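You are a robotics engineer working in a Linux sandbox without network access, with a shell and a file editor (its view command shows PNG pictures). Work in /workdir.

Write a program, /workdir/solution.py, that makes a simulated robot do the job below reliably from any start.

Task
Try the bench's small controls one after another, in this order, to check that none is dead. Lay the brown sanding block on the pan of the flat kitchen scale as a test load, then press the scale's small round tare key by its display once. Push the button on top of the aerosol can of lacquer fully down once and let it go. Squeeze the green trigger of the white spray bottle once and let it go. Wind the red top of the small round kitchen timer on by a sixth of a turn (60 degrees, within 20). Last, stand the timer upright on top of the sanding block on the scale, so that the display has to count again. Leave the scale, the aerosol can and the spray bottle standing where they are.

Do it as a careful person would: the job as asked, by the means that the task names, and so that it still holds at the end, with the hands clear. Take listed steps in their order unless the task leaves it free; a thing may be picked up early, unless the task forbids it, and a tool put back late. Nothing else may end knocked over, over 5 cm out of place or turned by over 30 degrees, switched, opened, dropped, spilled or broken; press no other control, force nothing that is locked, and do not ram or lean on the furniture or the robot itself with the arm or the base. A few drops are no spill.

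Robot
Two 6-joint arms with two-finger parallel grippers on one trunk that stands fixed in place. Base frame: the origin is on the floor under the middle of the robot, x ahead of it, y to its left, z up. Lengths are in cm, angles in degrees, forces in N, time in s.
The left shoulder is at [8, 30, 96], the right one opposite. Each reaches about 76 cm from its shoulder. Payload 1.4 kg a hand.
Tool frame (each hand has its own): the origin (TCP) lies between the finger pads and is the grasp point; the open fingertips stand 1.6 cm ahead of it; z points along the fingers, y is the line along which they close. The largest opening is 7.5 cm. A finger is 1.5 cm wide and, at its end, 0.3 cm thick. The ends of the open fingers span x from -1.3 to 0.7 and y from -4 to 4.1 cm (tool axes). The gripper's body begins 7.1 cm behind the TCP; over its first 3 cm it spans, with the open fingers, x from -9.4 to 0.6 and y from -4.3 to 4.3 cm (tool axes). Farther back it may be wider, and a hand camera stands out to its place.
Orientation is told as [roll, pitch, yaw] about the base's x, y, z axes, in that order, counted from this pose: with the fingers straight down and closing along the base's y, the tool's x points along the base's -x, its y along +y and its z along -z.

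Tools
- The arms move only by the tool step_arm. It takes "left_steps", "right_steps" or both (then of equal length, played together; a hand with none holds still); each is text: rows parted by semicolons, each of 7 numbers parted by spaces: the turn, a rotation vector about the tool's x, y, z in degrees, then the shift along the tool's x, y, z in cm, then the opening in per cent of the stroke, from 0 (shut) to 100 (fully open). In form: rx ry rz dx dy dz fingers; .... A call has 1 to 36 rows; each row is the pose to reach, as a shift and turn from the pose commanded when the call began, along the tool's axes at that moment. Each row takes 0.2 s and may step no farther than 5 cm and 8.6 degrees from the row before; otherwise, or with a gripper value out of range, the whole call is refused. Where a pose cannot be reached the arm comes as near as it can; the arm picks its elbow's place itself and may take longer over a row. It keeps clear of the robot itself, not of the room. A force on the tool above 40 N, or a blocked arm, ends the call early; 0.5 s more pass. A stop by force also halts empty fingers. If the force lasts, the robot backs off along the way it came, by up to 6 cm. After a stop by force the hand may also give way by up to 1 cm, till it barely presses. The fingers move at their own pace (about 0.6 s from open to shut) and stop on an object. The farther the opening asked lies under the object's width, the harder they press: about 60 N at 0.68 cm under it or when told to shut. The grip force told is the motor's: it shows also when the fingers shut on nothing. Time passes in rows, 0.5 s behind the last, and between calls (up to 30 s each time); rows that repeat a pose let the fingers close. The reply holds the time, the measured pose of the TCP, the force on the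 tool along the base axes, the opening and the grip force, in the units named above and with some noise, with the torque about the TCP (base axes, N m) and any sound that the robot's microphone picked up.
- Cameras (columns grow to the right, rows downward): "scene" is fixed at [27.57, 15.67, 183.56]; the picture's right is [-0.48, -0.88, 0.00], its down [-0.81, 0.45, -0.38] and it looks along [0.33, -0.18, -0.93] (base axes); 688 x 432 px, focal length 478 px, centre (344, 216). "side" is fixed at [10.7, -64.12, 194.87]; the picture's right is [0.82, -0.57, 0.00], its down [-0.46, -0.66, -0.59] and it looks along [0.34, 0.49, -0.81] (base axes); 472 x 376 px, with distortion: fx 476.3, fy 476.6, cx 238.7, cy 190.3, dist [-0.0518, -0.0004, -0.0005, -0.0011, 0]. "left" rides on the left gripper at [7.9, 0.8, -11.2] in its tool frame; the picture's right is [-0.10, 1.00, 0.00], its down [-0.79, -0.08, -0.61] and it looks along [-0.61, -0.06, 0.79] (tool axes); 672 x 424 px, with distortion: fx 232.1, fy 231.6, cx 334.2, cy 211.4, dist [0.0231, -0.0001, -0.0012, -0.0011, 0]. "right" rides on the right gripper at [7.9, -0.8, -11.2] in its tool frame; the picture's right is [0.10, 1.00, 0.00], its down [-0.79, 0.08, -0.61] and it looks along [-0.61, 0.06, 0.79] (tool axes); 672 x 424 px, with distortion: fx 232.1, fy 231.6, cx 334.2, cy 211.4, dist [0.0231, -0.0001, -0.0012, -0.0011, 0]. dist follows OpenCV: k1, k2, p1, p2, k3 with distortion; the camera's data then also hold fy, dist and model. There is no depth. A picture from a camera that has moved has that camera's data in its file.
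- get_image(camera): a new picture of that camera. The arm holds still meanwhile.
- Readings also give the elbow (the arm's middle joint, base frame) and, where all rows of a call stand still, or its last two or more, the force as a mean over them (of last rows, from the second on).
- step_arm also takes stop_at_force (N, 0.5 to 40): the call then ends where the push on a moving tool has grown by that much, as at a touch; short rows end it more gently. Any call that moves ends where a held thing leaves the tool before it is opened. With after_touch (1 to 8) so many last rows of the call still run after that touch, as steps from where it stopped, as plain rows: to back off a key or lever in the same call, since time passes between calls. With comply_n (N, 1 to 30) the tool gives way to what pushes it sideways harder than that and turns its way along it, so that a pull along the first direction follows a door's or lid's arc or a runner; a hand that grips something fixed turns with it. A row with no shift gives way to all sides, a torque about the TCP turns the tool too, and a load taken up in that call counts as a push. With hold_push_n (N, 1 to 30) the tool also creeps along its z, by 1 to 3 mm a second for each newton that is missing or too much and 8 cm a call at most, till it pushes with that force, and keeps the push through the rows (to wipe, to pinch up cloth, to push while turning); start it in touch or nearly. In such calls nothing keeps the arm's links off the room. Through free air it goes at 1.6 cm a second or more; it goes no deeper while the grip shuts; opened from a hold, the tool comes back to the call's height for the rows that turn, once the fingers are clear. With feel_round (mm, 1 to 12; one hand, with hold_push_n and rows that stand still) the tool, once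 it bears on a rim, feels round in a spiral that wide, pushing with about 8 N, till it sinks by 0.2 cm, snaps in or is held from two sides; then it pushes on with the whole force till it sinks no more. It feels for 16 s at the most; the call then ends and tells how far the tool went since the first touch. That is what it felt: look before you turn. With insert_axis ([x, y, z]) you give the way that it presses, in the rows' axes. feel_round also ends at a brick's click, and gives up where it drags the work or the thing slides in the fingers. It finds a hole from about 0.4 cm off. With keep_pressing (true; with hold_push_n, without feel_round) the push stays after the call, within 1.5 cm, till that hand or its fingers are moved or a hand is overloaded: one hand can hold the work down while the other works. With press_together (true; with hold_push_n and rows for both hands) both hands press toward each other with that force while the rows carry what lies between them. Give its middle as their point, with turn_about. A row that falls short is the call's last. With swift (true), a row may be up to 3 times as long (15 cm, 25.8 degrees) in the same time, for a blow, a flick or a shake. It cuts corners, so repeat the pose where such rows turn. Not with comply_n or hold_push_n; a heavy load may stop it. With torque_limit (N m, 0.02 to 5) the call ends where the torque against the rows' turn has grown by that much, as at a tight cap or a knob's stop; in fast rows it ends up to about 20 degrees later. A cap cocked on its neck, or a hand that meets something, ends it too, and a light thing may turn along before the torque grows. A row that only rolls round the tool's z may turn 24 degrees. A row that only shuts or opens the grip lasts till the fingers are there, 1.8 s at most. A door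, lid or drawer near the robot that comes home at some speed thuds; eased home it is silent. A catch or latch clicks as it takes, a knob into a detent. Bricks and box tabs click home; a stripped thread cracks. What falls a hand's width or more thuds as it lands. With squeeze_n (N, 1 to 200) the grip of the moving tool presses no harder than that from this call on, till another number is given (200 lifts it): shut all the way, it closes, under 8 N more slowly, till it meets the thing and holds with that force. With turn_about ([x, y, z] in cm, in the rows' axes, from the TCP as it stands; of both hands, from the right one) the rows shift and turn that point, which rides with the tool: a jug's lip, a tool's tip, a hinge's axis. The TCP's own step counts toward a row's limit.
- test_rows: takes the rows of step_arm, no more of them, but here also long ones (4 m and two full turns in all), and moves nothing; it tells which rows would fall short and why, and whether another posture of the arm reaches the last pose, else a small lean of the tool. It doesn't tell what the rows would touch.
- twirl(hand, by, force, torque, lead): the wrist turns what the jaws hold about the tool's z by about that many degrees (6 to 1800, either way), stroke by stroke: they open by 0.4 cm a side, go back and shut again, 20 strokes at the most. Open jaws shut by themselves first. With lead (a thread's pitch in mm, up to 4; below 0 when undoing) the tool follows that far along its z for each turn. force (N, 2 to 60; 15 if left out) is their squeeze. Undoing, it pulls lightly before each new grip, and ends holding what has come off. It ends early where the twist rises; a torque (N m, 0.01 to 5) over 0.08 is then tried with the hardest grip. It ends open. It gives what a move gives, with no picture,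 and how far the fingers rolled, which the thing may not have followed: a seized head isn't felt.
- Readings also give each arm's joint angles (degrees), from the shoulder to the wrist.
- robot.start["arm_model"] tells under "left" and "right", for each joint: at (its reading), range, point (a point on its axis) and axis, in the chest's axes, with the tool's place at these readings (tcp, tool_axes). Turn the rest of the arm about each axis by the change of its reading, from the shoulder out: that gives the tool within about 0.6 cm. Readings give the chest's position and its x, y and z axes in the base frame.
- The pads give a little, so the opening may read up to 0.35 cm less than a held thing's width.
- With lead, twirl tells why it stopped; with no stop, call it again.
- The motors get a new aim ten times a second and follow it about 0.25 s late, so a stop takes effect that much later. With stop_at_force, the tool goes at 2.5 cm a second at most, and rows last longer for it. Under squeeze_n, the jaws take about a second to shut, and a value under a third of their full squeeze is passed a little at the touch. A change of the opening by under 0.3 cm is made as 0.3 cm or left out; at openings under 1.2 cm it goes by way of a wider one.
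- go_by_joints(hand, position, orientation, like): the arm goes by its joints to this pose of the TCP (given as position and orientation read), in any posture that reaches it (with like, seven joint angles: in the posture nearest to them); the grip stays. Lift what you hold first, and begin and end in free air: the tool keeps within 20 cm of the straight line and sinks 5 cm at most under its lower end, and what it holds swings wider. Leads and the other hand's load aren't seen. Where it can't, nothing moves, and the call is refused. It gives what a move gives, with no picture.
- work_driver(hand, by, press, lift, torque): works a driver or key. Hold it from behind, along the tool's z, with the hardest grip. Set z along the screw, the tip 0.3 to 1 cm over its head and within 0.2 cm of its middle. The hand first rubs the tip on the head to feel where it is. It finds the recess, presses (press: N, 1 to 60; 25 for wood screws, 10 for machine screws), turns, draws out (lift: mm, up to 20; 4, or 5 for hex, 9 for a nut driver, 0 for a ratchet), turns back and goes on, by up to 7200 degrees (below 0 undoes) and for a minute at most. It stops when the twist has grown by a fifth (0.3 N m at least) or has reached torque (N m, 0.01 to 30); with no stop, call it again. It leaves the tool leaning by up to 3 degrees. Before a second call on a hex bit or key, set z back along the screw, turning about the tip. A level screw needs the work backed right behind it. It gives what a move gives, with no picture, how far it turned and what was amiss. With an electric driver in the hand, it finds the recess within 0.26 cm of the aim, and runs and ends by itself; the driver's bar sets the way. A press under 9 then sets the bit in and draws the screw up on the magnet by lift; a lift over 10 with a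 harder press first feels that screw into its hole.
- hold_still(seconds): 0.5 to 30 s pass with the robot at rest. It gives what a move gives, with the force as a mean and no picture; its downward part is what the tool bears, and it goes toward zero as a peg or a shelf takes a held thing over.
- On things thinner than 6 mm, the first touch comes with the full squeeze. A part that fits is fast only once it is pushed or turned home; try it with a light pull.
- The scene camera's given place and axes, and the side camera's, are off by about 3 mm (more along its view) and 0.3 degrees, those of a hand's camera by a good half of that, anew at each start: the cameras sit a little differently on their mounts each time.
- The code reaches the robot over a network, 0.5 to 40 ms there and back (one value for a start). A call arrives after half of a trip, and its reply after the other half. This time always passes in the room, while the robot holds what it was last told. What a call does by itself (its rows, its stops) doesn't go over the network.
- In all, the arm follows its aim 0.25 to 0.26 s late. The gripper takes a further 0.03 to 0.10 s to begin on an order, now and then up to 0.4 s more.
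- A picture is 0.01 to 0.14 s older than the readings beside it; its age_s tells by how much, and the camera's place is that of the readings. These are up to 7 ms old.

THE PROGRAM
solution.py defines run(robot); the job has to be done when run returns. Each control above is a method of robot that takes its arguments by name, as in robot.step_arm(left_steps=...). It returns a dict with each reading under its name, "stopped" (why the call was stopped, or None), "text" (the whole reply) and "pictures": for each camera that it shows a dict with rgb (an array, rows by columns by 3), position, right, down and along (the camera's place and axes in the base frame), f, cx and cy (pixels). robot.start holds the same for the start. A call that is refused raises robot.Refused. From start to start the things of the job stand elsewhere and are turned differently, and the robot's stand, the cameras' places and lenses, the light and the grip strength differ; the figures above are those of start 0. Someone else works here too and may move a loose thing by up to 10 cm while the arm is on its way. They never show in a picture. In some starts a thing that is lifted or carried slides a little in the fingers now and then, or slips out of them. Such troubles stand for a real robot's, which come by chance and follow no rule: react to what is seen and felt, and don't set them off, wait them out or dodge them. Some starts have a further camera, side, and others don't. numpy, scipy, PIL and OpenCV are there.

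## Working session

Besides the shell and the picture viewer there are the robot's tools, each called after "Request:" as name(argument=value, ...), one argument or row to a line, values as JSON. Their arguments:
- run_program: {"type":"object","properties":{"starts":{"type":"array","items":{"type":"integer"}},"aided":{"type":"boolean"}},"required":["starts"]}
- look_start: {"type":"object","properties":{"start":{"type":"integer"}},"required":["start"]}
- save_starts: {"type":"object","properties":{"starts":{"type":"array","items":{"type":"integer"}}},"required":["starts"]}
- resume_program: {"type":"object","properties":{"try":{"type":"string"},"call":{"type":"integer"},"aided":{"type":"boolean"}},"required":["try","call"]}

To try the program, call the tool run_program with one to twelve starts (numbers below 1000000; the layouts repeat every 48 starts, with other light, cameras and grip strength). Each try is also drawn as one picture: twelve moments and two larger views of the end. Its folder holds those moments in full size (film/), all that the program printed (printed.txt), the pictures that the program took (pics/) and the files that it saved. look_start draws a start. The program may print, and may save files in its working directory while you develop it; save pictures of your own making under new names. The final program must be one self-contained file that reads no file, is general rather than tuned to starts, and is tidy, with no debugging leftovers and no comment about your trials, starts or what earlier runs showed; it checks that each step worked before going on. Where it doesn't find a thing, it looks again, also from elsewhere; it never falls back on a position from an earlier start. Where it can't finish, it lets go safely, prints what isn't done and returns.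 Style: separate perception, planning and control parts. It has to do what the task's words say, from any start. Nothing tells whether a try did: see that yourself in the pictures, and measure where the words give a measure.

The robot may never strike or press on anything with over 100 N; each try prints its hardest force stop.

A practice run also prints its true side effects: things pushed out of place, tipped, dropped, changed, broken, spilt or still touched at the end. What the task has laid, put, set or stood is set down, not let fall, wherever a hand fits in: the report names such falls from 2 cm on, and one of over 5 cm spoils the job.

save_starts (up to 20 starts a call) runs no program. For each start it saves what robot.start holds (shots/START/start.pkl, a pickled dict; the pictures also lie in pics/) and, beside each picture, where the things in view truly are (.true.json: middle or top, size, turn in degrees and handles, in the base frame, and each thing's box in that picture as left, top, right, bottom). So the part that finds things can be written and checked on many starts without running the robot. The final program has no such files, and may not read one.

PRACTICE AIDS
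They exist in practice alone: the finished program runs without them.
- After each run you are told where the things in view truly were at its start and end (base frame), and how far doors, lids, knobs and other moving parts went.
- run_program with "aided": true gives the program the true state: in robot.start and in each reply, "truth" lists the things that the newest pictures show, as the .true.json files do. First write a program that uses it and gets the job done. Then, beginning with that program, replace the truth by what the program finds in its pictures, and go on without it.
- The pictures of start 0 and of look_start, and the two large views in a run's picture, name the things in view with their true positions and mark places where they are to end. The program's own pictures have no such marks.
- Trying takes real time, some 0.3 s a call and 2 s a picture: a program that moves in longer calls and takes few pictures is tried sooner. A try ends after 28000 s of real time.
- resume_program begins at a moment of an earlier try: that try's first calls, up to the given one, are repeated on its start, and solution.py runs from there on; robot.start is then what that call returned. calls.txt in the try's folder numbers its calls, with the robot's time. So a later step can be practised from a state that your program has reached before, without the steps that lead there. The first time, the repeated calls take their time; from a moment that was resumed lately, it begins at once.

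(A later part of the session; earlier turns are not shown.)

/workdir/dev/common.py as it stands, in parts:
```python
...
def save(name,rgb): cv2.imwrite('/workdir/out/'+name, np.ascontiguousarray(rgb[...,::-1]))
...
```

Request:
run_program(
  starts=[136,137,138,139,140,141,142,143,144,145,146,147],
)

```text
start 136: the program ran to its end; ended at 338 s after 152 calls; force stops 0; side effects: none; picture: runs/048_start136/film.png
truly, at the start (base frame, cm): sanding block middle [38.7, 20.9, 81.5], turned -1.0 degrees; kitchen scale pan top [51.8, 5.0, 81.8], turned -90.0 degrees; kitchen scale tare button middle [41.4, -0.5, 81.9], slid to -0.0 (shut 0.0, open 0.2); lacquer spray button middle [60.0, -13.0, 99.2], slid to -0.0 (shut 0.0, open 0.3); spray bottle trigger middle [45.0, -24.9, 102.5], turned to -0.0 degrees (shut 0.0, open 20.0); dial middle [51.8, 20.8, 84.8], turned to 0.0 degrees (shut 0.0, open 355.0); kitchen timer middle [51.8, 20.8, 81.7], turned 127.0 degrees; rubber stamp middle [43.0, 30.0, 83.9], turned -90.0 degrees; spray bottle middle [45.0, -21.3, 93.5], turned 90.0 degrees; lacquer spray can middle [60.0, -13.0, 89.0], turned -90.0 degrees; kitchen scale middle [50.0, 5.0, 80.9], turned -90.0 degrees; middle table drawer middle [56.1, 55.0, 70.1], slid to 0.0 (shut 0.0, open 32.0); right table drawer middle [56.1, 4.5, 70.1], slid to 0.0 (shut 0.0, open 32.0)
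truly, at the end (base frame, cm): sanding block middle [51.7, 4.9, 83.3], turned 0.0 degrees; kitchen scale pan top [51.8, 5.0, 81.8], turned -90.0 degrees; kitchen scale tare button middle [41.4, -0.5, 81.9], slid to -0.0 (shut 0.0, open 0.2); lacquer spray button middle [60.0, -13.0, 99.2], slid to -0.0 (shut 0.0, open 0.3); spray bottle trigger middle [44.9, -24.8, 102.5], turned to -0.0 degrees (shut 0.0, open 20.0); dial middle [51.7, 4.7, 89.6], turned to 62.1 degrees (shut 0.0, open 355.0); kitchen timer middle [51.7, 4.7, 86.5], turned -56.0 degrees; spray bottle middle [45.0, -21.2, 93.5], turned 89.0 degrees; rubber stamp middle [43.0, 30.0, 83.9], turned -90.0 degrees; lacquer spray can middle [60.0, -13.0, 89.0], turned -90.0 degrees
truly, parts that move: kitchen scale tare button slides from 0 (shut) to 2 (open) mm: -0 at the start, -0 to 2 on the way, -0 at the end; lacquer spray button slides from 0 (shut) to 3 (open) mm: -0 at the start, -0 to -0 on the way, -0 at the end; spray bottle trigger turns from 0 (shut) to 20 (open) degrees: -0 at the start, -0 to 20 on the way, -0 at the end; dial turns from 0 (shut) to 355 (open) degrees: 0 at the start, 0 to 66.4 on the way, 62.1 at the end; middle table drawer slides from 0 (shut) to 320 (open) mm: 0 at the start, 0 to 0 on the way, 0 at the end; right table drawer slides from 0 (shut) to 320 (open) mm: 0 at the start, 0 to 0 on the way, 0 at the end
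All steps are done. Clicks heard: scale 1, can 1, bottle 1. The dial was read at 66 degrees.

start 137: the program ran to its end; ended at 245 s after 106 calls; force stops 0; side effects: none; picture: runs/048_start137/film.png
truly, at the start (base frame, cm): sanding block middle [43.2, 20.7, 81.5], turned -11.0 degrees; kitchen scale pan top [51.8, 5.0, 81.8], turned -90.0 degrees; kitchen scale tare button middle [41.4, -0.5, 81.9], slid to -0.0 (shut 0.0, open 0.2); lacquer spray button middle [60.0, -13.0, 99.2], slid to -0.0 (shut 0.0, open 0.3); spray bottle trigger middle [45.0, -24.9, 102.5], turned to -0.0 degrees (shut 0.0, open 20.0); dial middle [58.7, 18.9, 84.8], turned to 0.0 degrees (shut 0.0, open 355.0); kitchen timer middle [58.7, 18.9, 81.7], turned -71.0 degrees; rubber stamp middle [43.0, 30.0, 83.9], turned -90.0 degrees; spray bottle middle [45.0, -21.3, 93.5], turned 90.0 degrees; lacquer spray can middle [60.0, -13.0, 89.0], turned -90.0 degrees; kitchen scale middle [50.0, 5.0, 80.9], turned -90.0 degrees; right table drawer middle [56.1, 4.5, 70.1], slid to 0.0 (shut 0.0, open 32.0); middle table drawer middle [56.1, 55.0, 70.1], slid to 0.0 (shut 0.0, open 32.0)
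truly, at the end (base frame, cm): sanding block middle [51.8, 4.8, 83.3], turned -20.0 degrees; kitchen scale pan top [51.8, 5.0, 81.8], turned -90.0 degrees; kitchen scale tare button middle [41.4, -0.5, 81.9], slid to -0.0 (shut 0.0, open 0.2); lacquer spray button middle [60.0, -13.0, 99.2], slid to -0.0 (shut 0.0, open 0.3); spray bottle trigger middle [45.1, -25.2, 102.5], turned to -0.0 degrees (shut 0.0, open 20.0); dial middle [51.7, 4.8, 89.6], turned to 62.3 degrees (shut 0.0, open 355.0); kitchen timer middle [51.7, 4.8, 86.5], turned -72.0 degrees; spray bottle middle [45.0, -21.5, 93.5], turned 91.0 degrees; rubber stamp middle [43.0, 30.0, 83.9], turned -90.0 degrees; lacquer spray can middle [60.0, -13.0, 89.0], turned -90.0 degrees
truly, parts that move: kitchen scale tare button slides from 0 (shut) to 2 (open) mm: -0 at the start, -0 to 2 on the way, -0 at the end; lacquer spray button slides from 0 (shut) to 3 (open) mm: -0 at the start, -0 to -0 on the way, -0 at the end; spray bottle trigger turns from 0 (shut) to 20 (open) degrees: -0 at the start, -0 to 20 on the way, -0 at the end; dial turns from 0 (shut) to 355 (open) degrees: 0 at the start, 0 to 66.5 on the way, 62.3 at the end; right table drawer slides from 0 (shut) to 320 (open) mm: 0 at the start, 0 to 0 on the way, 0 at the end; middle table drawer slides from 0 (shut) to 320 (open) mm: 0 at the start, 0 to 0 on the way, 0 at the end
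All steps are done. Clicks heard: scale 1, can 1, bottle 1. The dial was read at 66 degrees.

start 138: the program ran to its end; ended at 248 s after 115 calls; force stops 0; side effects: none; picture: runs/048_start138/film.png
truly, at the start (base frame, cm): sanding block middle [48.0, 9.0, 81.5], turned -90.0 degrees; kitchen scale pan top [56.8, -5.0, 81.8], turned -90.0 degrees; kitchen scale tare button middle [46.4, -10.5, 81.9], slid to -0.0 (shut 0.0, open 0.2); lacquer spray button middle [65.0, -23.0, 99.2], slid to -0.0 (shut 0.0, open 0.3); spray bottle trigger middle [50.0, -34.9, 102.5], turned to -0.0 degrees (shut 0.0, open 20.0); dial middle [71.6, 12.5, 84.8], turned to 0.0 degrees (shut 0.0, open 355.0); kitchen timer middle [71.6, 12.5, 81.7], turned -108.0 degrees; rubber stamp middle [48.0, 20.0, 83.9], turned -90.0 degrees; spray bottle middle [50.0, -31.3, 93.5], turned 90.0 degrees; middle table drawer middle [61.1, 45.0, 70.1], slid to 0.0 (shut 0.0, open 32.0); lacquer spray can middle [65.0, -23.0, 89.0], turned -90.0 degrees; kitchen scale middle [55.0, -5.0, 80.9], turned -90.0 degrees; paint can key middle [70.0, 54.8, 80.3], turned -78.0 degrees; right table drawer middle [61.1, -5.5, 70.1], slid to 0.0 (shut 0.0, open 32.0)
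truly, at the end (base frame, cm): sanding block middle [57.3, -5.0, 83.3], turned -110.0 degrees; kitchen scale pan top [56.8, -5.0, 81.8], turned -90.0 degrees; kitchen scale tare button middle [46.4, -10.5, 81.9], slid to -0.0 (shut 0.0, open 0.2); lacquer spray button middle [65.0, -23.0, 99.2], slid to -0.0 (shut 0.0, open 0.3); spray bottle trigger middle [49.9, -34.9, 102.5], turned to -0.0 degrees (shut 0.0, open 20.0); dial middle [57.5, -5.3, 89.6], turned to 61.1 degrees (shut 0.0, open 355.0); kitchen timer middle [57.5, -5.3, 86.5], turned -111.0 degrees; spray bottle middle [49.9, -31.3, 93.5], turned 89.0 degrees; rubber stamp middle [48.0, 20.0, 83.9], turned -90.0 degrees; lacquer spray can middle [65.0, -23.0, 89.0], turned -90.0 degrees
truly, parts that move: kitchen scale tare button slides from 0 (shut) to 2 (open) mm: -0 at the start, -0 to 2 on the way, -0 at the end; lacquer spray button slides from 0 (shut) to 3 (open) mm: -0 at the start, -0 to -0 on the way, -0 at the end; spray bottle trigger turns from 0 (shut) to 20 (open) degrees: -0 at the start, -0 to 20 on the way, -0 at the end; dial turns from 0 (shut) to 355 (open) degrees: 0 at the start, 0 to 66.3 on the way, 61.1 at the end; middle table drawer slides from 0 (shut) to 320 (open) mm: 0 at the start, 0 to 0 on the way, 0 at the end; right table drawer slides from 0 (shut) to 320 (open) mm: 0 at the start, 0 to 0 on the way, 0 at the end
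All steps are done. Clicks heard: scale 1, can 1, bottle 1. The dial was read at 67 degrees.

start 139: the program ran to its end; ended at 373 s after 173 calls; force stops 0; side effects: none; picture: runs/048_start139/film.png
truly, at the start (base frame, cm): sanding block middle [39.7, 14.0, 81.5], turned 11.0 degrees; kitchen scale pan top [51.8, 0.0, 81.8], turned -90.0 degrees; kitchen scale tare button middle [41.4, -5.5, 81.9], slid to -0.0 (shut 0.0, open 0.2); lacquer spray button middle [60.0, -18.0, 99.2], slid to -0.0 (shut 0.0, open 0.3); spray bottle trigger middle [45.0, -29.9, 102.5], turned to -0.0 degrees (shut 0.0, open 20.0); dial middle [60.8, 23.2, 84.8], turned to 0.0 degrees (shut 0.0, open 355.0); kitchen timer middle [60.8, 23.2, 81.7], turned -149.0 degrees; rubber stamp middle [43.0, 25.0, 83.9], turned -90.0 degrees; spray bottle middle [45.0, -26.3, 93.5], turned 90.0 degrees; middle table drawer middle [56.1, 50.0, 70.1], slid to 0.0 (shut 0.0, open 32.0); kitchen scale middle [50.0, 0.0, 80.9], turned -90.0 degrees; lacquer spray can middle [60.0, -18.0, 89.0], turned -90.0 degrees; right table drawer middle [56.1, -0.5, 70.1], slid to 0.0 (shut 0.0, open 32.0); paint can key middle [65.0, 59.8, 80.3], turned -78.0 degrees
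truly, at the end (base frame, cm): sanding block middle [51.9, -0.3, 83.3], turned -10.0 degrees; kitchen scale pan top [51.8, 0.0, 81.8], turned -90.0 degrees; kitchen scale tare button middle [41.4, -5.5, 81.9], slid to -0.0 (shut 0.0, open 0.2); lacquer spray button middle [60.0, -18.0, 99.2], slid to -0.0 (shut 0.0, open 0.3); spray bottle trigger middle [44.7, -30.0, 102.5], turned to -0.0 degrees (shut 0.0, open 20.0); dial middle [51.9, -0.2, 89.6], turned to 61.6 degrees (shut 0.0, open 355.0); kitchen timer middle [51.9, -0.2, 86.5], turned -32.0 degrees; spray bottle middle [44.8, -26.3, 93.5], turned 88.0 degrees; rubber stamp middle [43.0, 25.0, 83.9], turned -90.0 degrees; lacquer spray can middle [60.0, -18.0, 89.0], turned -90.0 degrees
truly, parts that move: kitchen scale tare button slides from 0 (shut) to 2 (open) mm: -0 at the start, -0 to 2 on the way, -0 at the end; lacquer spray button slides from 0 (shut) to 3 (open) mm: -0 at the start, -0 to -0 on the way, -0 at the end; spray bottle trigger turns from 0 (shut) to 20 (open) degrees: -0 at the start, -0 to 20 on the way, -0 at the end; dial turns from 0 (shut) to 355 (open) degrees: 0 at the start, 0 to 67.1 on the way, 61.6 at the end; middle table drawer slides from 0 (shut) to 320 (open) mm: 0 at the start, 0 to 0 on the way, 0 at the end; right table drawer slides from 0 (shut) to 320 (open) mm: 0 at the start, 0 to 0 on the way, 0 at the end
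All steps are done. Clicks heard: scale 1, can 1, bottle 1. The dial was read at 64 degrees.

start 140: the program ran to its end; ended at 294 s after 137 calls; force stops 0; side effects: none; picture: runs/048_start140/film.png
truly, at the start (base frame, cm): sanding block middle [43.0, 14.0, 81.5], turned -90.0 degrees; kitchen scale pan top [51.8, 0.0, 81.8], turned -90.0 degrees; kitchen scale tare button middle [41.4, -5.5, 81.9], slid to -0.0 (shut 0.0, open 0.2); lacquer spray button middle [60.0, -18.0, 99.2], slid to -0.0 (shut 0.0, open 0.3); spray bottle trigger middle [45.0, -29.9, 102.5], turned to -0.0 degrees (shut 0.0, open 20.0); dial middle [59.5, 26.5, 84.8], turned to 0.0 degrees (shut 0.0, open 355.0); kitchen timer middle [59.5, 26.5, 81.7], turned 29.0 degrees; rubber stamp middle [43.0, 25.0, 83.9], turned -90.0 degrees; spray bottle middle [45.0, -26.3, 93.5], turned 90.0 degrees; middle table drawer middle [56.1, 50.0, 70.1], slid to 0.0 (shut 0.0, open 32.0); lacquer spray can middle [60.0, -18.0, 89.0], turned -90.0 degrees; kitchen scale middle [50.0, 0.0, 80.9], turned -90.0 degrees; right table drawer middle [56.1, -0.5, 70.1], slid to 0.0 (shut 0.0, open 32.0); paint can key middle [65.0, 59.8, 80.3], turned -78.0 degrees
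truly, at the end (base frame, cm): sanding block middle [52.0, 0.3, 83.3], turned -90.0 degrees; kitchen scale pan top [51.8, 0.0, 81.8], turned -90.0 degrees; kitchen scale tare button middle [41.4, -5.5, 81.9], slid to -0.0 (shut 0.0, open 0.2); lacquer spray button middle [60.0, -18.0, 99.2], slid to -0.0 (shut 0.0, open 0.3); spray bottle trigger middle [44.6, -29.8, 102.5], turned to -0.0 degrees (shut 0.0, open 20.0); dial middle [52.1, 0.3, 89.6], turned to 61.3 degrees (shut 0.0, open 355.0); kitchen timer middle [52.1, 0.3, 86.5], turned -93.0 degrees; spray bottle middle [44.8, -26.2, 93.5], turned 87.0 degrees; rubber stamp middle [43.0, 25.0, 83.9], turned -90.0 degrees; lacquer spray can middle [60.0, -18.0, 89.0], turned -90.0 degrees
truly, parts that move: kitchen scale tare button slides from 0 (shut) to 2 (open) mm: -0 at the start, -0 to 2 on the way, -0 at the end; lacquer spray button slides from 0 (shut) to 3 (open) mm: -0 at the start, -0 to -0 on the way, -0 at the end; spray bottle trigger turns from 0 (shut) to 20 (open) degrees: -0 at the start, -0 to 20 on the way, -0 at the end; dial turns from 0 (shut) to 355 (open) degrees: 0 at the start, 0 to 67 on the way, 61.3 at the end; middle table drawer slides from 0 (shut) to 320 (open) mm: 0 at the start, 0 to 0 on the way, 0 at the end; right table drawer slides from 0 (shut) to 320 (open) mm: 0 at the start, 0 to 0 on the way, 0 at the end
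All steps are done. Clicks heard: scale 1, can 1, bottle 1. The dial was read at 66 degrees.

start 141: the program ran to its end; ended at 376 s after 180 calls; force stops 0; side effects: none; picture: runs/048_start141/film.png
truly, at the start (base frame, cm): sanding block middle [48.0, 9.0, 81.5], turned -90.0 degrees; kitchen scale pan top [56.8, -5.0, 81.8], turned -90.0 degrees; kitchen scale tare button middle [46.4, -10.5, 81.9], slid to -0.0 (shut 0.0, open 0.2); lacquer spray button middle [65.0, -23.0, 99.2], slid to -0.0 (shut 0.0, open 0.3); spray bottle trigger middle [50.0, -34.9, 102.5], turned to -0.0 degrees (shut 0.0, open 20.0); dial middle [70.2, 9.7, 84.8], turned to 0.0 degrees (shut 0.0, open 355.0); kitchen timer middle [70.2, 9.7, 81.7], turned -168.0 degrees; rubber stamp middle [48.0, 20.0, 83.9], turned -90.0 degrees; spray bottle middle [50.0, -31.3, 93.5], turned 90.0 degrees; middle table drawer middle [61.1, 45.0, 70.1], slid to 0.0 (shut 0.0, open 32.0); lacquer spray can middle [65.0, -23.0, 89.0], turned -90.0 degrees; kitchen scale middle [55.0, -5.0, 80.9], turned -90.0 degrees; paint can key middle [70.0, 54.8, 80.3], turned -78.0 degrees; right table drawer middle [61.1, -5.5, 70.1], slid to 0.0 (shut 0.0, open 32.0)
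truly, at the end (base frame, cm): sanding block middle [56.9, -4.8, 83.3], turned -109.0 degrees; kitchen scale pan top [56.8, -5.1, 81.8], turned -90.0 degrees; kitchen scale tare button middle [46.4, -10.6, 81.9], slid to -0.0 (shut 0.0, open 0.2); lacquer spray button middle [65.0, -23.0, 99.2], slid to -0.0 (shut 0.0, open 0.3); spray bottle trigger middle [50.0, -34.9, 102.5], turned to -0.0 degrees (shut 0.0, open 20.0); dial middle [56.7, -4.8, 89.6], turned to 61.6 degrees (shut 0.0, open 355.0); kitchen timer middle [56.7, -4.8, 86.5], turned -73.0 degrees; spray bottle middle [50.0, -31.2, 93.5], turned 90.0 degrees; rubber stamp middle [48.0, 20.0, 83.9], turned -90.0 degrees; lacquer spray can middle [65.0, -23.0, 89.0], turned -90.0 degrees
truly, parts that move: kitchen scale tare button slides from 0 (shut) to 2 (open) mm: -0 at the start, -0 to 2 on the way, -0 at the end; lacquer spray button slides from 0 (shut) to 3 (open) mm: -0 at the start, -0 to -0 on the way, -0 at the end; spray bottle trigger turns from 0 (shut) to 20 (open) degrees: -0 at the start, -0 to 20 on the way, -0 at the end; dial turns from 0 (shut) to 355 (open) degrees: 0 at the start, 0 to 67.5 on the way, 61.6 at the end; middle table drawer slides from 0 (shut) to 320 (open) mm: 0 at the start, 0 to 0 on the way, 0 at the end; right table drawer slides from 0 (shut) to 320 (open) mm: 0 at the start, 0 to 0 on the way, 0 at the end
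All steps are done. Clicks heard: scale 1, can 1, bottle 1. The dial was read at 69 degrees.

start 142: the program ran to its end; ended at 422 s after 205 calls; force stops 0; side effects: none; picture: runs/048_start142/film.png
truly, at the start (base frame, cm): sanding block middle [50.5, 20.2, 81.5], turned -1.0 degrees; kitchen scale pan top [56.8, 5.0, 81.8], turned -90.0 degrees; kitchen scale tare button middle [46.4, -0.5, 81.9], slid to -0.0 (shut 0.0, open 0.2); lacquer spray button middle [65.0, -13.0, 99.2], slid to -0.0 (shut 0.0, open 0.3); spray bottle trigger middle [50.0, -24.9, 102.5], turned to -0.0 degrees (shut 0.0, open 20.0); dial middle [67.5, 31.0, 84.8], turned to 0.0 degrees (shut 0.0, open 355.0); kitchen timer middle [67.5, 31.0, 81.7], turned -138.0 degrees; rubber stamp middle [48.0, 30.0, 83.9], turned -90.0 degrees; spray bottle middle [50.0, -21.3, 93.5], turned 90.0 degrees; kitchen scale middle [55.0, 5.0, 80.9], turned -90.0 degrees; middle table drawer middle [61.1, 55.0, 70.1], slid to 0.0 (shut 0.0, open 32.0); right table drawer middle [61.1, 4.5, 70.1], slid to 0.0 (shut 0.0, open 32.0); lacquer spray can middle [65.0, -13.0, 89.0], turned -90.0 degrees
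truly, at the end (base frame, cm): sanding block middle [56.8, 4.7, 83.3], turned -10.0 degrees; kitchen scale pan top [56.8, 5.0, 81.8], turned -90.0 degrees; kitchen scale tare button middle [46.4, -0.5, 81.9], slid to -0.0 (shut 0.0, open 0.2); lacquer spray button middle [65.0, -13.0, 99.2], slid to -0.0 (shut 0.0, open 0.3); spray bottle trigger middle [50.0, -24.9, 102.5], turned to -0.0 degrees (shut 0.0, open 20.0); dial middle [56.5, 4.4, 89.6], turned to 57.2 degrees (shut 0.0, open 355.0); kitchen timer middle [56.5, 4.4, 86.5], turned -39.0 degrees; spray bottle middle [50.0, -21.2, 93.5], turned 90.0 degrees; rubber stamp middle [48.0, 30.0, 83.9], turned -90.0 degrees
truly, parts that move: kitchen scale tare button slides from 0 (shut) to 2 (open) mm: -0 at the start, -0 to 2 on the way, -0 at the end; lacquer spray button slides from 0 (shut) to 3 (open) mm: -0 at the start, -0 to -0 on the way, -0 at the end; spray bottle trigger turns from 0 (shut) to 20 (open) degrees: -0 at the start, -0 to 20 on the way, -0 at the end; dial turns from 0 (shut) to 355 (open) degrees: 0 at the start, 0 to 65.5 on the way, 57.2 at the end; middle table drawer slides from 0 (shut) to 320 (open) mm: 0 at the start, 0 to 0 on the way, 0 at the end; right table drawer slides from 0 (shut) to 320 (open) mm: 0 at the start, 0 to 0 on the way, 0 at the end
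All steps are done. Clicks heard: scale 1, can 1, bottle 1. The dial was read at 65 degrees.

start 143: the program ran to its end; ended at 337 s after 166 calls; force stops 0; side effects: none; picture: runs/048_start143/film.png
truly, at the start (base frame, cm): sanding block middle [48.0, 9.0, 81.5], turned -90.0 degrees; kitchen scale pan top [56.8, -5.0, 81.8], turned -90.0 degrees; kitchen scale tare button middle [46.4, -10.5, 81.9], slid to -0.0 (shut 0.0, open 0.2); lacquer spray button middle [65.0, -23.0, 99.2], slid to -0.0 (shut 0.0, open 0.3); spray bottle trigger middle [50.0, -34.9, 102.5], turned to -0.0 degrees (shut 0.0, open 20.0); dial middle [70.5, 18.5, 84.8], turned to 0.0 degrees (shut 0.0, open 355.0); kitchen timer middle [70.5, 18.5, 81.7], turned 114.0 degrees; rubber stamp middle [48.0, 20.0, 83.9], turned -90.0 degrees; spray bottle middle [50.0, -31.3, 93.5], turned 90.0 degrees; middle table drawer middle [61.1, 45.0, 70.1], slid to 0.0 (shut 0.0, open 32.0); lacquer spray can middle [65.0, -23.0, 89.0], turned -90.0 degrees; kitchen scale middle [55.0, -5.0, 80.9], turned -90.0 degrees; paint can key middle [70.0, 54.8, 80.3], turned -78.0 degrees; right table drawer middle [61.1, -5.5, 70.1], slid to 0.0 (shut 0.0, open 32.0)
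truly, at the end (base frame, cm): sanding block middle [57.2, -5.0, 83.3], turned -110.0 degrees; kitchen scale pan top [56.8, -5.1, 81.8], turned -90.0 degrees; kitchen scale tare button middle [46.4, -10.6, 81.9], slid to -0.0 (shut 0.0, open 0.2); lacquer spray button middle [65.0, -23.0, 99.2], slid to -0.0 (shut 0.0, open 0.3); spray bottle trigger middle [49.9, -35.0, 102.5], turned to -0.0 degrees (shut 0.0, open 20.0); dial middle [56.7, -5.2, 89.6], turned to 58.9 degrees (shut 0.0, open 355.0); kitchen timer middle [56.7, -5.2, 86.5], turned -46.0 degrees; spray bottle middle [49.9, -31.3, 93.5], turned 89.0 degrees; rubber stamp middle [48.0, 20.0, 83.9], turned -90.0 degrees; lacquer spray can middle [65.0, -23.0, 89.0], turned -90.0 degrees
truly, parts that move: kitchen scale tare button slides from 0 (shut) to 2 (open) mm: -0 at the start, -0 to 2 on the way, -0 at the end; lacquer spray button slides from 0 (shut) to 3 (open) mm: -0 at the start, -0 to -0 on the way, -0 at the end; spray bottle trigger turns from 0 (shut) to 20 (open) degrees: -0 at the start, -0 to 20 on the way, -0 at the end; dial turns from 0 (shut) to 355 (open) degrees: 0 at the start, 0 to 64.8 on the way, 58.9 at the end; middle table drawer slides from 0 (shut) to 320 (open) mm: 0 at the start, 0 to 0 on the way, 0 at the end; right table drawer slides from 0 (shut) to 320 (open) mm: 0 at the start, 0 to 0 on the way, 0 at the end
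All steps are done. Clicks heard: scale 1, can 1, bottle 1. The dial was read at 64 degrees.

start 144: the program ran to its end; ended at 247 s after 115 calls; force stops 0; side effects: none; picture: runs/048_start144/film.png
truly, at the start (base frame, cm): sanding block middle [57.6, 15.8, 81.5], turned 18.0 degrees; kitchen scale pan top [61.8, 0.0, 81.8], turned -90.0 degrees; kitchen scale tare button middle [51.4, -5.5, 81.9], slid to -0.0 (shut 0.0, open 0.2); lacquer spray button middle [70.0, -18.0, 99.2], slid to -0.0 (shut 0.0, open 0.3); spray bottle trigger middle [55.0, -29.9, 102.5], turned to -0.0 degrees (shut 0.0, open 20.0); dial middle [65.3, 30.0, 84.8], turned to 0.0 degrees (shut 0.0, open 355.0); kitchen timer middle [65.3, 30.0, 81.7], turned -104.0 degrees; rubber stamp middle [53.0, 25.0, 83.9], turned -90.0 degrees; spray bottle middle [55.0, -26.3, 93.5], turned 90.0 degrees; kitchen scale middle [60.0, 0.0, 80.9], turned -90.0 degrees; middle table drawer middle [66.1, 50.0, 70.1], slid to 0.0 (shut 0.0, open 32.0); lacquer spray can middle [70.0, -18.0, 89.0], turned -90.0 degrees; right table drawer middle [66.1, -0.5, 70.1], slid to 0.0 (shut 0.0, open 32.0)
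truly, at the end (base frame, cm): sanding block middle [62.5, -0.2, 83.3], turned -10.0 degrees; kitchen scale pan top [61.8, 0.0, 81.8], turned -90.0 degrees; kitchen scale tare button middle [51.4, -5.5, 81.9], slid to -0.0 (shut 0.0, open 0.2); lacquer spray button middle [70.0, -18.0, 99.2], slid to -0.0 (shut 0.0, open 0.3); spray bottle trigger middle [54.8, -29.9, 102.5], turned to -0.0 degrees (shut 0.0, open 20.0); dial middle [62.4, -0.4, 89.6], turned to 60.8 degrees (shut 0.0, open 355.0); kitchen timer middle [62.4, -0.4, 86.5], turned -105.0 degrees; spray bottle middle [54.9, -26.3, 93.5], turned 89.0 degrees; rubber stamp middle [53.0, 25.0, 83.9], turned -90.0 degrees
truly, parts that move: kitchen scale tare button slides from 0 (shut) to 2 (open) mm: -0 at the start, -0 to 2 on the way, -0 at the end; lacquer spray button slides from 0 (shut) to 3 (open) mm: -0 at the start, -0 to -0 on the way, -0 at the end; spray bottle trigger turns from 0 (shut) to 20 (open) degrees: -0 at the start, -0 to 20 on the way, -0 at the end; dial turns from 0 (shut) to 355 (open) degrees: 0 at the start, 0 to 65.3 on the way, 60.8 at the end; middle table drawer slides from 0 (shut) to 320 (open) mm: 0 at the start, 0 to 0 on the way, 0 at the end; right table drawer slides from 0 (shut) to 320 (open) mm: 0 at the start, 0 to 0 on the way, 0 at the end
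All steps are done. Clicks heard: scale 1, can 1, bottle 1. The dial was read at 65 degrees.

start 145: the program ran to its end; ended at 313 s after 151 calls; force stops 0; side effects: none; picture: runs/048_start145/film.png
truly, at the start (base frame, cm): sanding block middle [44.2, 20.7, 81.5], turned -6.0 degrees; kitchen scale pan top [56.8, 5.0, 81.8], turned -90.0 degrees; kitchen scale tare button middle [46.4, -0.5, 81.9], slid to -0.0 (shut 0.0, open 0.2); lacquer spray button middle [65.0, -13.0, 99.2], slid to -0.0 (shut 0.0, open 0.3); spray bottle trigger middle [50.0, -24.9, 102.5], turned to -0.0 degrees (shut 0.0, open 20.0); dial middle [72.2, 23.0, 84.8], turned to 0.0 degrees (shut 0.0, open 355.0); kitchen timer middle [72.2, 23.0, 81.7], turned 24.0 degrees; rubber stamp middle [48.0, 30.0, 83.9], turned -90.0 degrees; spray bottle middle [50.0, -21.3, 93.5], turned 90.0 degrees; kitchen scale middle [55.0, 5.0, 80.9], turned -90.0 degrees; middle table drawer middle [61.1, 55.0, 70.1], slid to 0.0 (shut 0.0, open 32.0); right table drawer middle [61.1, 4.5, 70.1], slid to 0.0 (shut 0.0, open 32.0); lacquer spray can middle [65.0, -13.0, 89.0], turned -90.0 degrees
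truly, at the end (base frame, cm): sanding block middle [56.8, 4.9, 83.3], turned -10.0 degrees; kitchen scale pan top [56.8, 5.0, 81.8], turned -90.0 degrees; kitchen scale tare button middle [46.4, -0.5, 81.9], slid to -0.0 (shut 0.0, open 0.2); lacquer spray button middle [65.0, -13.0, 99.2], slid to -0.0 (shut 0.0, open 0.3); spray bottle trigger middle [50.0, -25.1, 102.5], turned to -0.0 degrees (shut 0.0, open 20.0); dial middle [56.5, 4.7, 89.6], turned to 62.1 degrees (shut 0.0, open 355.0); kitchen timer middle [56.5, 4.7, 86.5], turned -55.0 degrees; spray bottle middle [50.0, -21.4, 93.5], turned 90.0 degrees; rubber stamp middle [48.0, 30.0, 83.9], turned -90.0 degrees; lacquer spray can middle [65.0, -13.0, 89.0], turned -90.0 degrees
truly, parts that move: kitchen scale tare button slides from 0 (shut) to 2 (open) mm: -0 at the start, -0 to 2 on the way, -0 at the end; lacquer spray button slides from 0 (shut) to 3 (open) mm: -0 at the start, -0 to -0 on the way, -0 at the end; spray bottle trigger turns from 0 (shut) to 20 (open) degrees: -0 at the start, -0 to 20 on the way, -0 at the end; dial turns from 0 (shut) to 355 (open) degrees: 0 at the start, 0 to 68.2 on the way, 62.1 at the end; middle table drawer slides from 0 (shut) to 320 (open) mm: 0 at the start, 0 to 0 on the way, 0 at the end; right table drawer slides from 0 (shut) to 320 (open) mm: 0 at the start, 0 to 0 on the way, 0 at the end
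All steps are done. Clicks heard: scale 1, can 1, bottle 1. The dial was read at 65 degrees.

start 146: the program ran to its end; ended at 279 s after 124 calls; force stops 0; side effects: none; picture: runs/048_start146/film.png
truly, at the start (base frame, cm): sanding block middle [40.5, 20.4, 81.5], turned 0.0 degrees; kitchen scale pan top [51.8, 5.0, 81.8], turned -90.0 degrees; kitchen scale tare button middle [41.4, -0.5, 81.9], slid to -0.0 (shut 0.0, open 0.2); lacquer spray button middle [60.0, -13.0, 99.2], slid to -0.0 (shut 0.0, open 0.3); spray bottle trigger middle [45.0, -24.9, 102.5], turned to -0.0 degrees (shut 0.0, open 20.0); dial middle [54.7, 29.4, 84.8], turned to 0.0 degrees (shut 0.0, open 355.0); kitchen timer middle [54.7, 29.4, 81.7], turned -49.0 degrees; rubber stamp middle [43.0, 30.0, 83.9], turned -90.0 degrees; spray bottle middle [45.0, -21.3, 93.5], turned 90.0 degrees; lacquer spray can middle [60.0, -13.0, 89.0], turned -90.0 degrees; kitchen scale middle [50.0, 5.0, 80.9], turned -90.0 degrees; paint can key middle [65.0, 64.8, 80.3], turned -78.0 degrees
truly, at the end (base frame, cm): sanding block middle [51.8, 4.9, 83.3], turned 0.0 degrees; kitchen scale pan top [51.8, 5.0, 81.8], turned -90.0 degrees; kitchen scale tare button middle [41.4, -0.5, 81.9], slid to -0.0 (shut 0.0, open 0.2); lacquer spray button middle [60.0, -13.0, 99.2], slid to -0.0 (shut 0.0, open 0.3); spray bottle trigger middle [45.2, -25.4, 102.5], turned to -0.0 degrees (shut 0.0, open 20.0); dial middle [51.6, 4.9, 89.6], turned to 63.0 degrees (shut 0.0, open 355.0); kitchen timer middle [51.6, 4.9, 86.5], turned -110.0 degrees; spray bottle middle [45.1, -21.7, 93.5], turned 92.0 degrees; rubber stamp middle [43.0, 30.0, 83.9], turned -90.0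 degrees; lacquer spray can middle [60.0, -13.0, 89.0], turned -90.0 degrees; kitchen scale middle [50.0, 5.0, 80.9], turned -90.0 degrees
truly, parts that move: kitchen scale tare button slides from 0 (shut) to 2 (open) mm: -0 at the start, -0 to 2 on the way, -0 at the end; lacquer spray button slides from 0 (shut) to 3 (open) mm: -0 at the start, -0 to -0 on the way, -0 at the end; spray bottle trigger turns from 0 (shut) to 20 (open) degrees: -0 at the start, -0 to 20 on the way, -0 at the end; dial turns from 0 (shut) to 355 (open) degrees: 0 at the start, 0 to 67 on the way, 63 at the end; right table drawer slides from 0 (shut) to 320 (open) mm: 0 at the start, 0 to 0 on the way, 0 at the end; middle table drawer slides from 0 (shut) to 320 (open) mm: 0 at the start, 0 to 0 on the way, 0 at the end
All steps are done. Clicks heard: scale 1, can 1, bottle 1. The dial was read at 66 degrees.

start 147: the program ran to its end; ended at 255 s after 119 calls; force stops 0; side effects: none; picture: runs/048_start147/film.png
truly, at the start (base frame, cm): sanding block middle [46.5, 10.3, 81.5], turned 173.0 degrees; kitchen scale pan top [56.8, -5.0, 81.8], turned -90.0 degrees; kitchen scale tare button middle [46.4, -10.5, 81.9], slid to -0.0 (shut 0.0, open 0.2); lacquer spray button middle [65.0, -23.0, 99.2], slid to -0.0 (shut 0.0, open 0.3); spray bottle trigger middle [50.0, -34.9, 102.5], turned to -0.0 degrees (shut 0.0, open 20.0); dial middle [63.6, 9.6, 84.8], turned to 0.0 degrees (shut 0.0, open 355.0); kitchen timer middle [63.6, 9.6, 81.7], turned -100.0 degrees; rubber stamp middle [48.0, 20.0, 83.9], turned -90.0 degrees; spray bottle middle [50.0, -31.3, 93.5], turned 90.0 degrees; middle table drawer middle [61.1, 45.0, 70.1], slid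 to 0.0 (shut 0.0, open 32.0); lacquer spray can middle [65.0, -23.0, 89.0], turned -90.0 degrees; kitchen scale middle [55.0, -5.0, 80.9], turned -90.0 degrees; paint can key middle [70.0, 54.8, 80.3], turned -78.0 degrees; right table drawer middle [61.1, -5.5, 70.1], slid to 0.0 (shut 0.0, open 32.0)
truly, at the end (base frame, cm): sanding block middle [56.8, -5.1, 83.3], turned 171.0 degrees; kitchen scale pan top [56.8, -5.0, 81.8], turned -90.0 degrees; kitchen scale tare button middle [46.4, -10.5, 81.9], slid to -0.0 (shut 0.0, open 0.2); lacquer spray button middle [65.0, -23.0, 99.2], slid to -0.0 (shut 0.0, open 0.3); spray bottle trigger middle [49.9, -34.9, 102.5], turned to -0.0 degrees (shut 0.0, open 20.0); dial middle [56.4, -5.1, 89.6], turned to 56.7 degrees (shut 0.0, open 355.0); kitchen timer middle [56.4, -5.1, 86.5], turned -101.0 degrees; spray bottle middle [50.0, -31.2, 93.5], turned 90.0 degrees; rubber stamp middle [48.0, 20.0, 83.9], turned -90.0 degrees; lacquer spray can middle [65.0, -23.0, 89.0], turned -90.0 degrees
truly, parts that move: kitchen scale tare button slides from 0 (shut) to 2 (open) mm: -0 at the start, -0 to 2 on the way, -0 at the end; lacquer spray button slides from 0 (shut) to 3 (open) mm: -0 at the start, -0 to -0 on the way, -0 at the end; spray bottle trigger turns from 0 (shut) to 20 (open) degrees: -0 at the start, -0 to 20 on the way, -0 at the end; dial turns from 0 (shut) to 355 (open) degrees: 0 at the start, 0 to 61.5 on the way, 56.7 at the end; middle table drawer slides from 0 (shut) to 320 (open) mm: 0 at the start, 0 to 0 on the way, 0 at the end; right table drawer slides from 0 (shut) to 320 (open) mm: 0 at the start, 0 to 0 on the way, 0 at the end
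All steps are done. Clicks heard: scale 1, can 1, bottle 1. The dial was read at 62 degrees.
```

```bash
cd /workdir; ls runs/047_start124 runs/047_start124/film; python3 -c "
from PIL import Image
import glob
for f in sorted(glob.glob('runs/047_start124/film/*')): print(f, Image.open(f).size)"
```

```text
runs/047_start124:
calls.txt
film
film.png
pics
printed.txt
solution.py

runs/047_start124/film:
00_0s.png
01_12s.png
02_25s.png
03_52s.png
04_74s.png
05_96s.png
06_126s.png
07_153s.png
08_182s.png
09_220s.png
10_264s.png
11_285s.png
runs/047_start124/film/00_0s.png (640, 400)
runs/047_start124/film/01_12s.png (640, 400)
runs/047_start124/film/02_25s.png (640, 400)
runs/047_start124/film/03_52s.png (640, 400)
runs/047_start124/film/04_74s.png (640, 400)
runs/047_start124/film/05_96s.png (640, 400)
runs/047_start124/film/06_126s.png (640, 400)
runs/047_start124/film/07_153s.png (640, 400)
runs/047_start124/film/08_182s.png (640, 400)
runs/047_start124/film/09_220s.png (640, 400)
runs/047_start124/film/10_264s.png (640, 400)
runs/047_start124/film/11_285s.png (640, 400)
```

```bash
cd /workdir; python3 -c "
from PIL import Image, ImageDraw
import glob
for run in ('046','047','048'):
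    fs=[sorted(glob.glob(d+'/film/11_*'))[0] for d in sorted(glob.glob('runs/%s_*'%run))]
    M=Image.new('RGB',(640*3,400*4))
    for i,f in enumerate(fs):
        im=Image.open(f).convert('RGB'); ImageDraw.Draw(im).text((5,5),f.split('/')[1],fill=(255,0,0))
        M.paste(im,(640*(i%3),400*(i//3)))
    M.save('out/ends_%s.png'%run)
"; grep -n "can\b\|def push\|def press\|def tap\|click" solution.py | sed -n 1,60p; ls dev
```

```text
1:"""Bench check: load and tare the scale, try the can and the sprayer, wind the timer.
217:    "can": Model(
762:    """Which points lie on the part of the bench that the job's things can be on."""
1086:        raise Failure(f"no hand can get at the {name}")
1101:    """The shut fingers laid flat on the can's button, where they cannot slide off."""
1107:    return best_approach(arms, places, "can", 0.0, options)
1127:    """The grips by which a thing can be carried, and their costs."""
1194:    """A place on the bench from which a thing can be carried to the goals, and the rating by that way."""
1222:        raise Failure(f"no hand can carry the {name}")
1227:    """The hand's pose that sets its load on a goal, making up for as much of a slide in the fingers as it can.
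1267:        raise Failure("no hand can turn the timer")
1441:        self.clicks = {"scale": 0, "can": 0, "bottle": 0}  # heard from each thing's control
1592:        """Counts a thing's clicks, even if the move is cut short, so that it is never worked twice."""
1597:            self.clicks[name] += sum(sound.count("click") for sound in hand.sounds)
1598:        if not self.clicks[name]:
1599:            raise Failure(f"the control of the {name} does not click")
1601:    def press(self, hand, name, approach, point, pushes):
1638:    def press_tare(self):
1639:        if not self.clicks["scale"]:
1645:    def push_can(self):
1646:        if not self.clicks["can"]:
1647:            hand, approach, _ = self.get_at("can", plan_button, HOVER)
1648:            self.press(hand, "can", approach, CAN_BUTTON, BUTTON_PUSHES)
1651:        if not self.clicks["bottle"]:
1715:             ("push the can's button", job.push_can),
1725:    clicks = ", ".join(f"{name} {count}" for name, count in job.clicks.items())
1726:    print(f"All steps are done. Clicks heard: {clicks}. The dial was read at {job.dial.angle:.0f} degrees.")
a1.py
a2.py
build.py
can.py
can2.py
can3.py
can4.py
can5.py
can6.py
can7.py
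can8.py
common.py
drop.py
e1.py
e2.py
e3.py
e4.py
e5.py
e6.py
e7.py
e8.py
ed.py
explib.py
f1.py
f2.py
f3.py
kin.py
lib.py
lie.py
noside.py
p1.py
p2.py
par.pkl
replay.py
shapes.py
show.py
sum.py
t1.py
t10.py
t11.py
t12.py
t13.py
t14.py
t15.py
t16.py
t17.py
t18.py
t19.py
t2.py
t20.py
t21.py
t22.py
t23.py
t24.py
t25.py
t26.py
t27.py
t28.py
t29.py
t3.py
t30.py
t31.py
t32.py
t33.py
t4.py
t40.py
t41.py
t42.py
t43.py
t44.py
t45.py
t46.py
t47.py
t5.py
t6.py
t7.py
t8.py
t9.py
wrap.py
x1.py
x2.py
```

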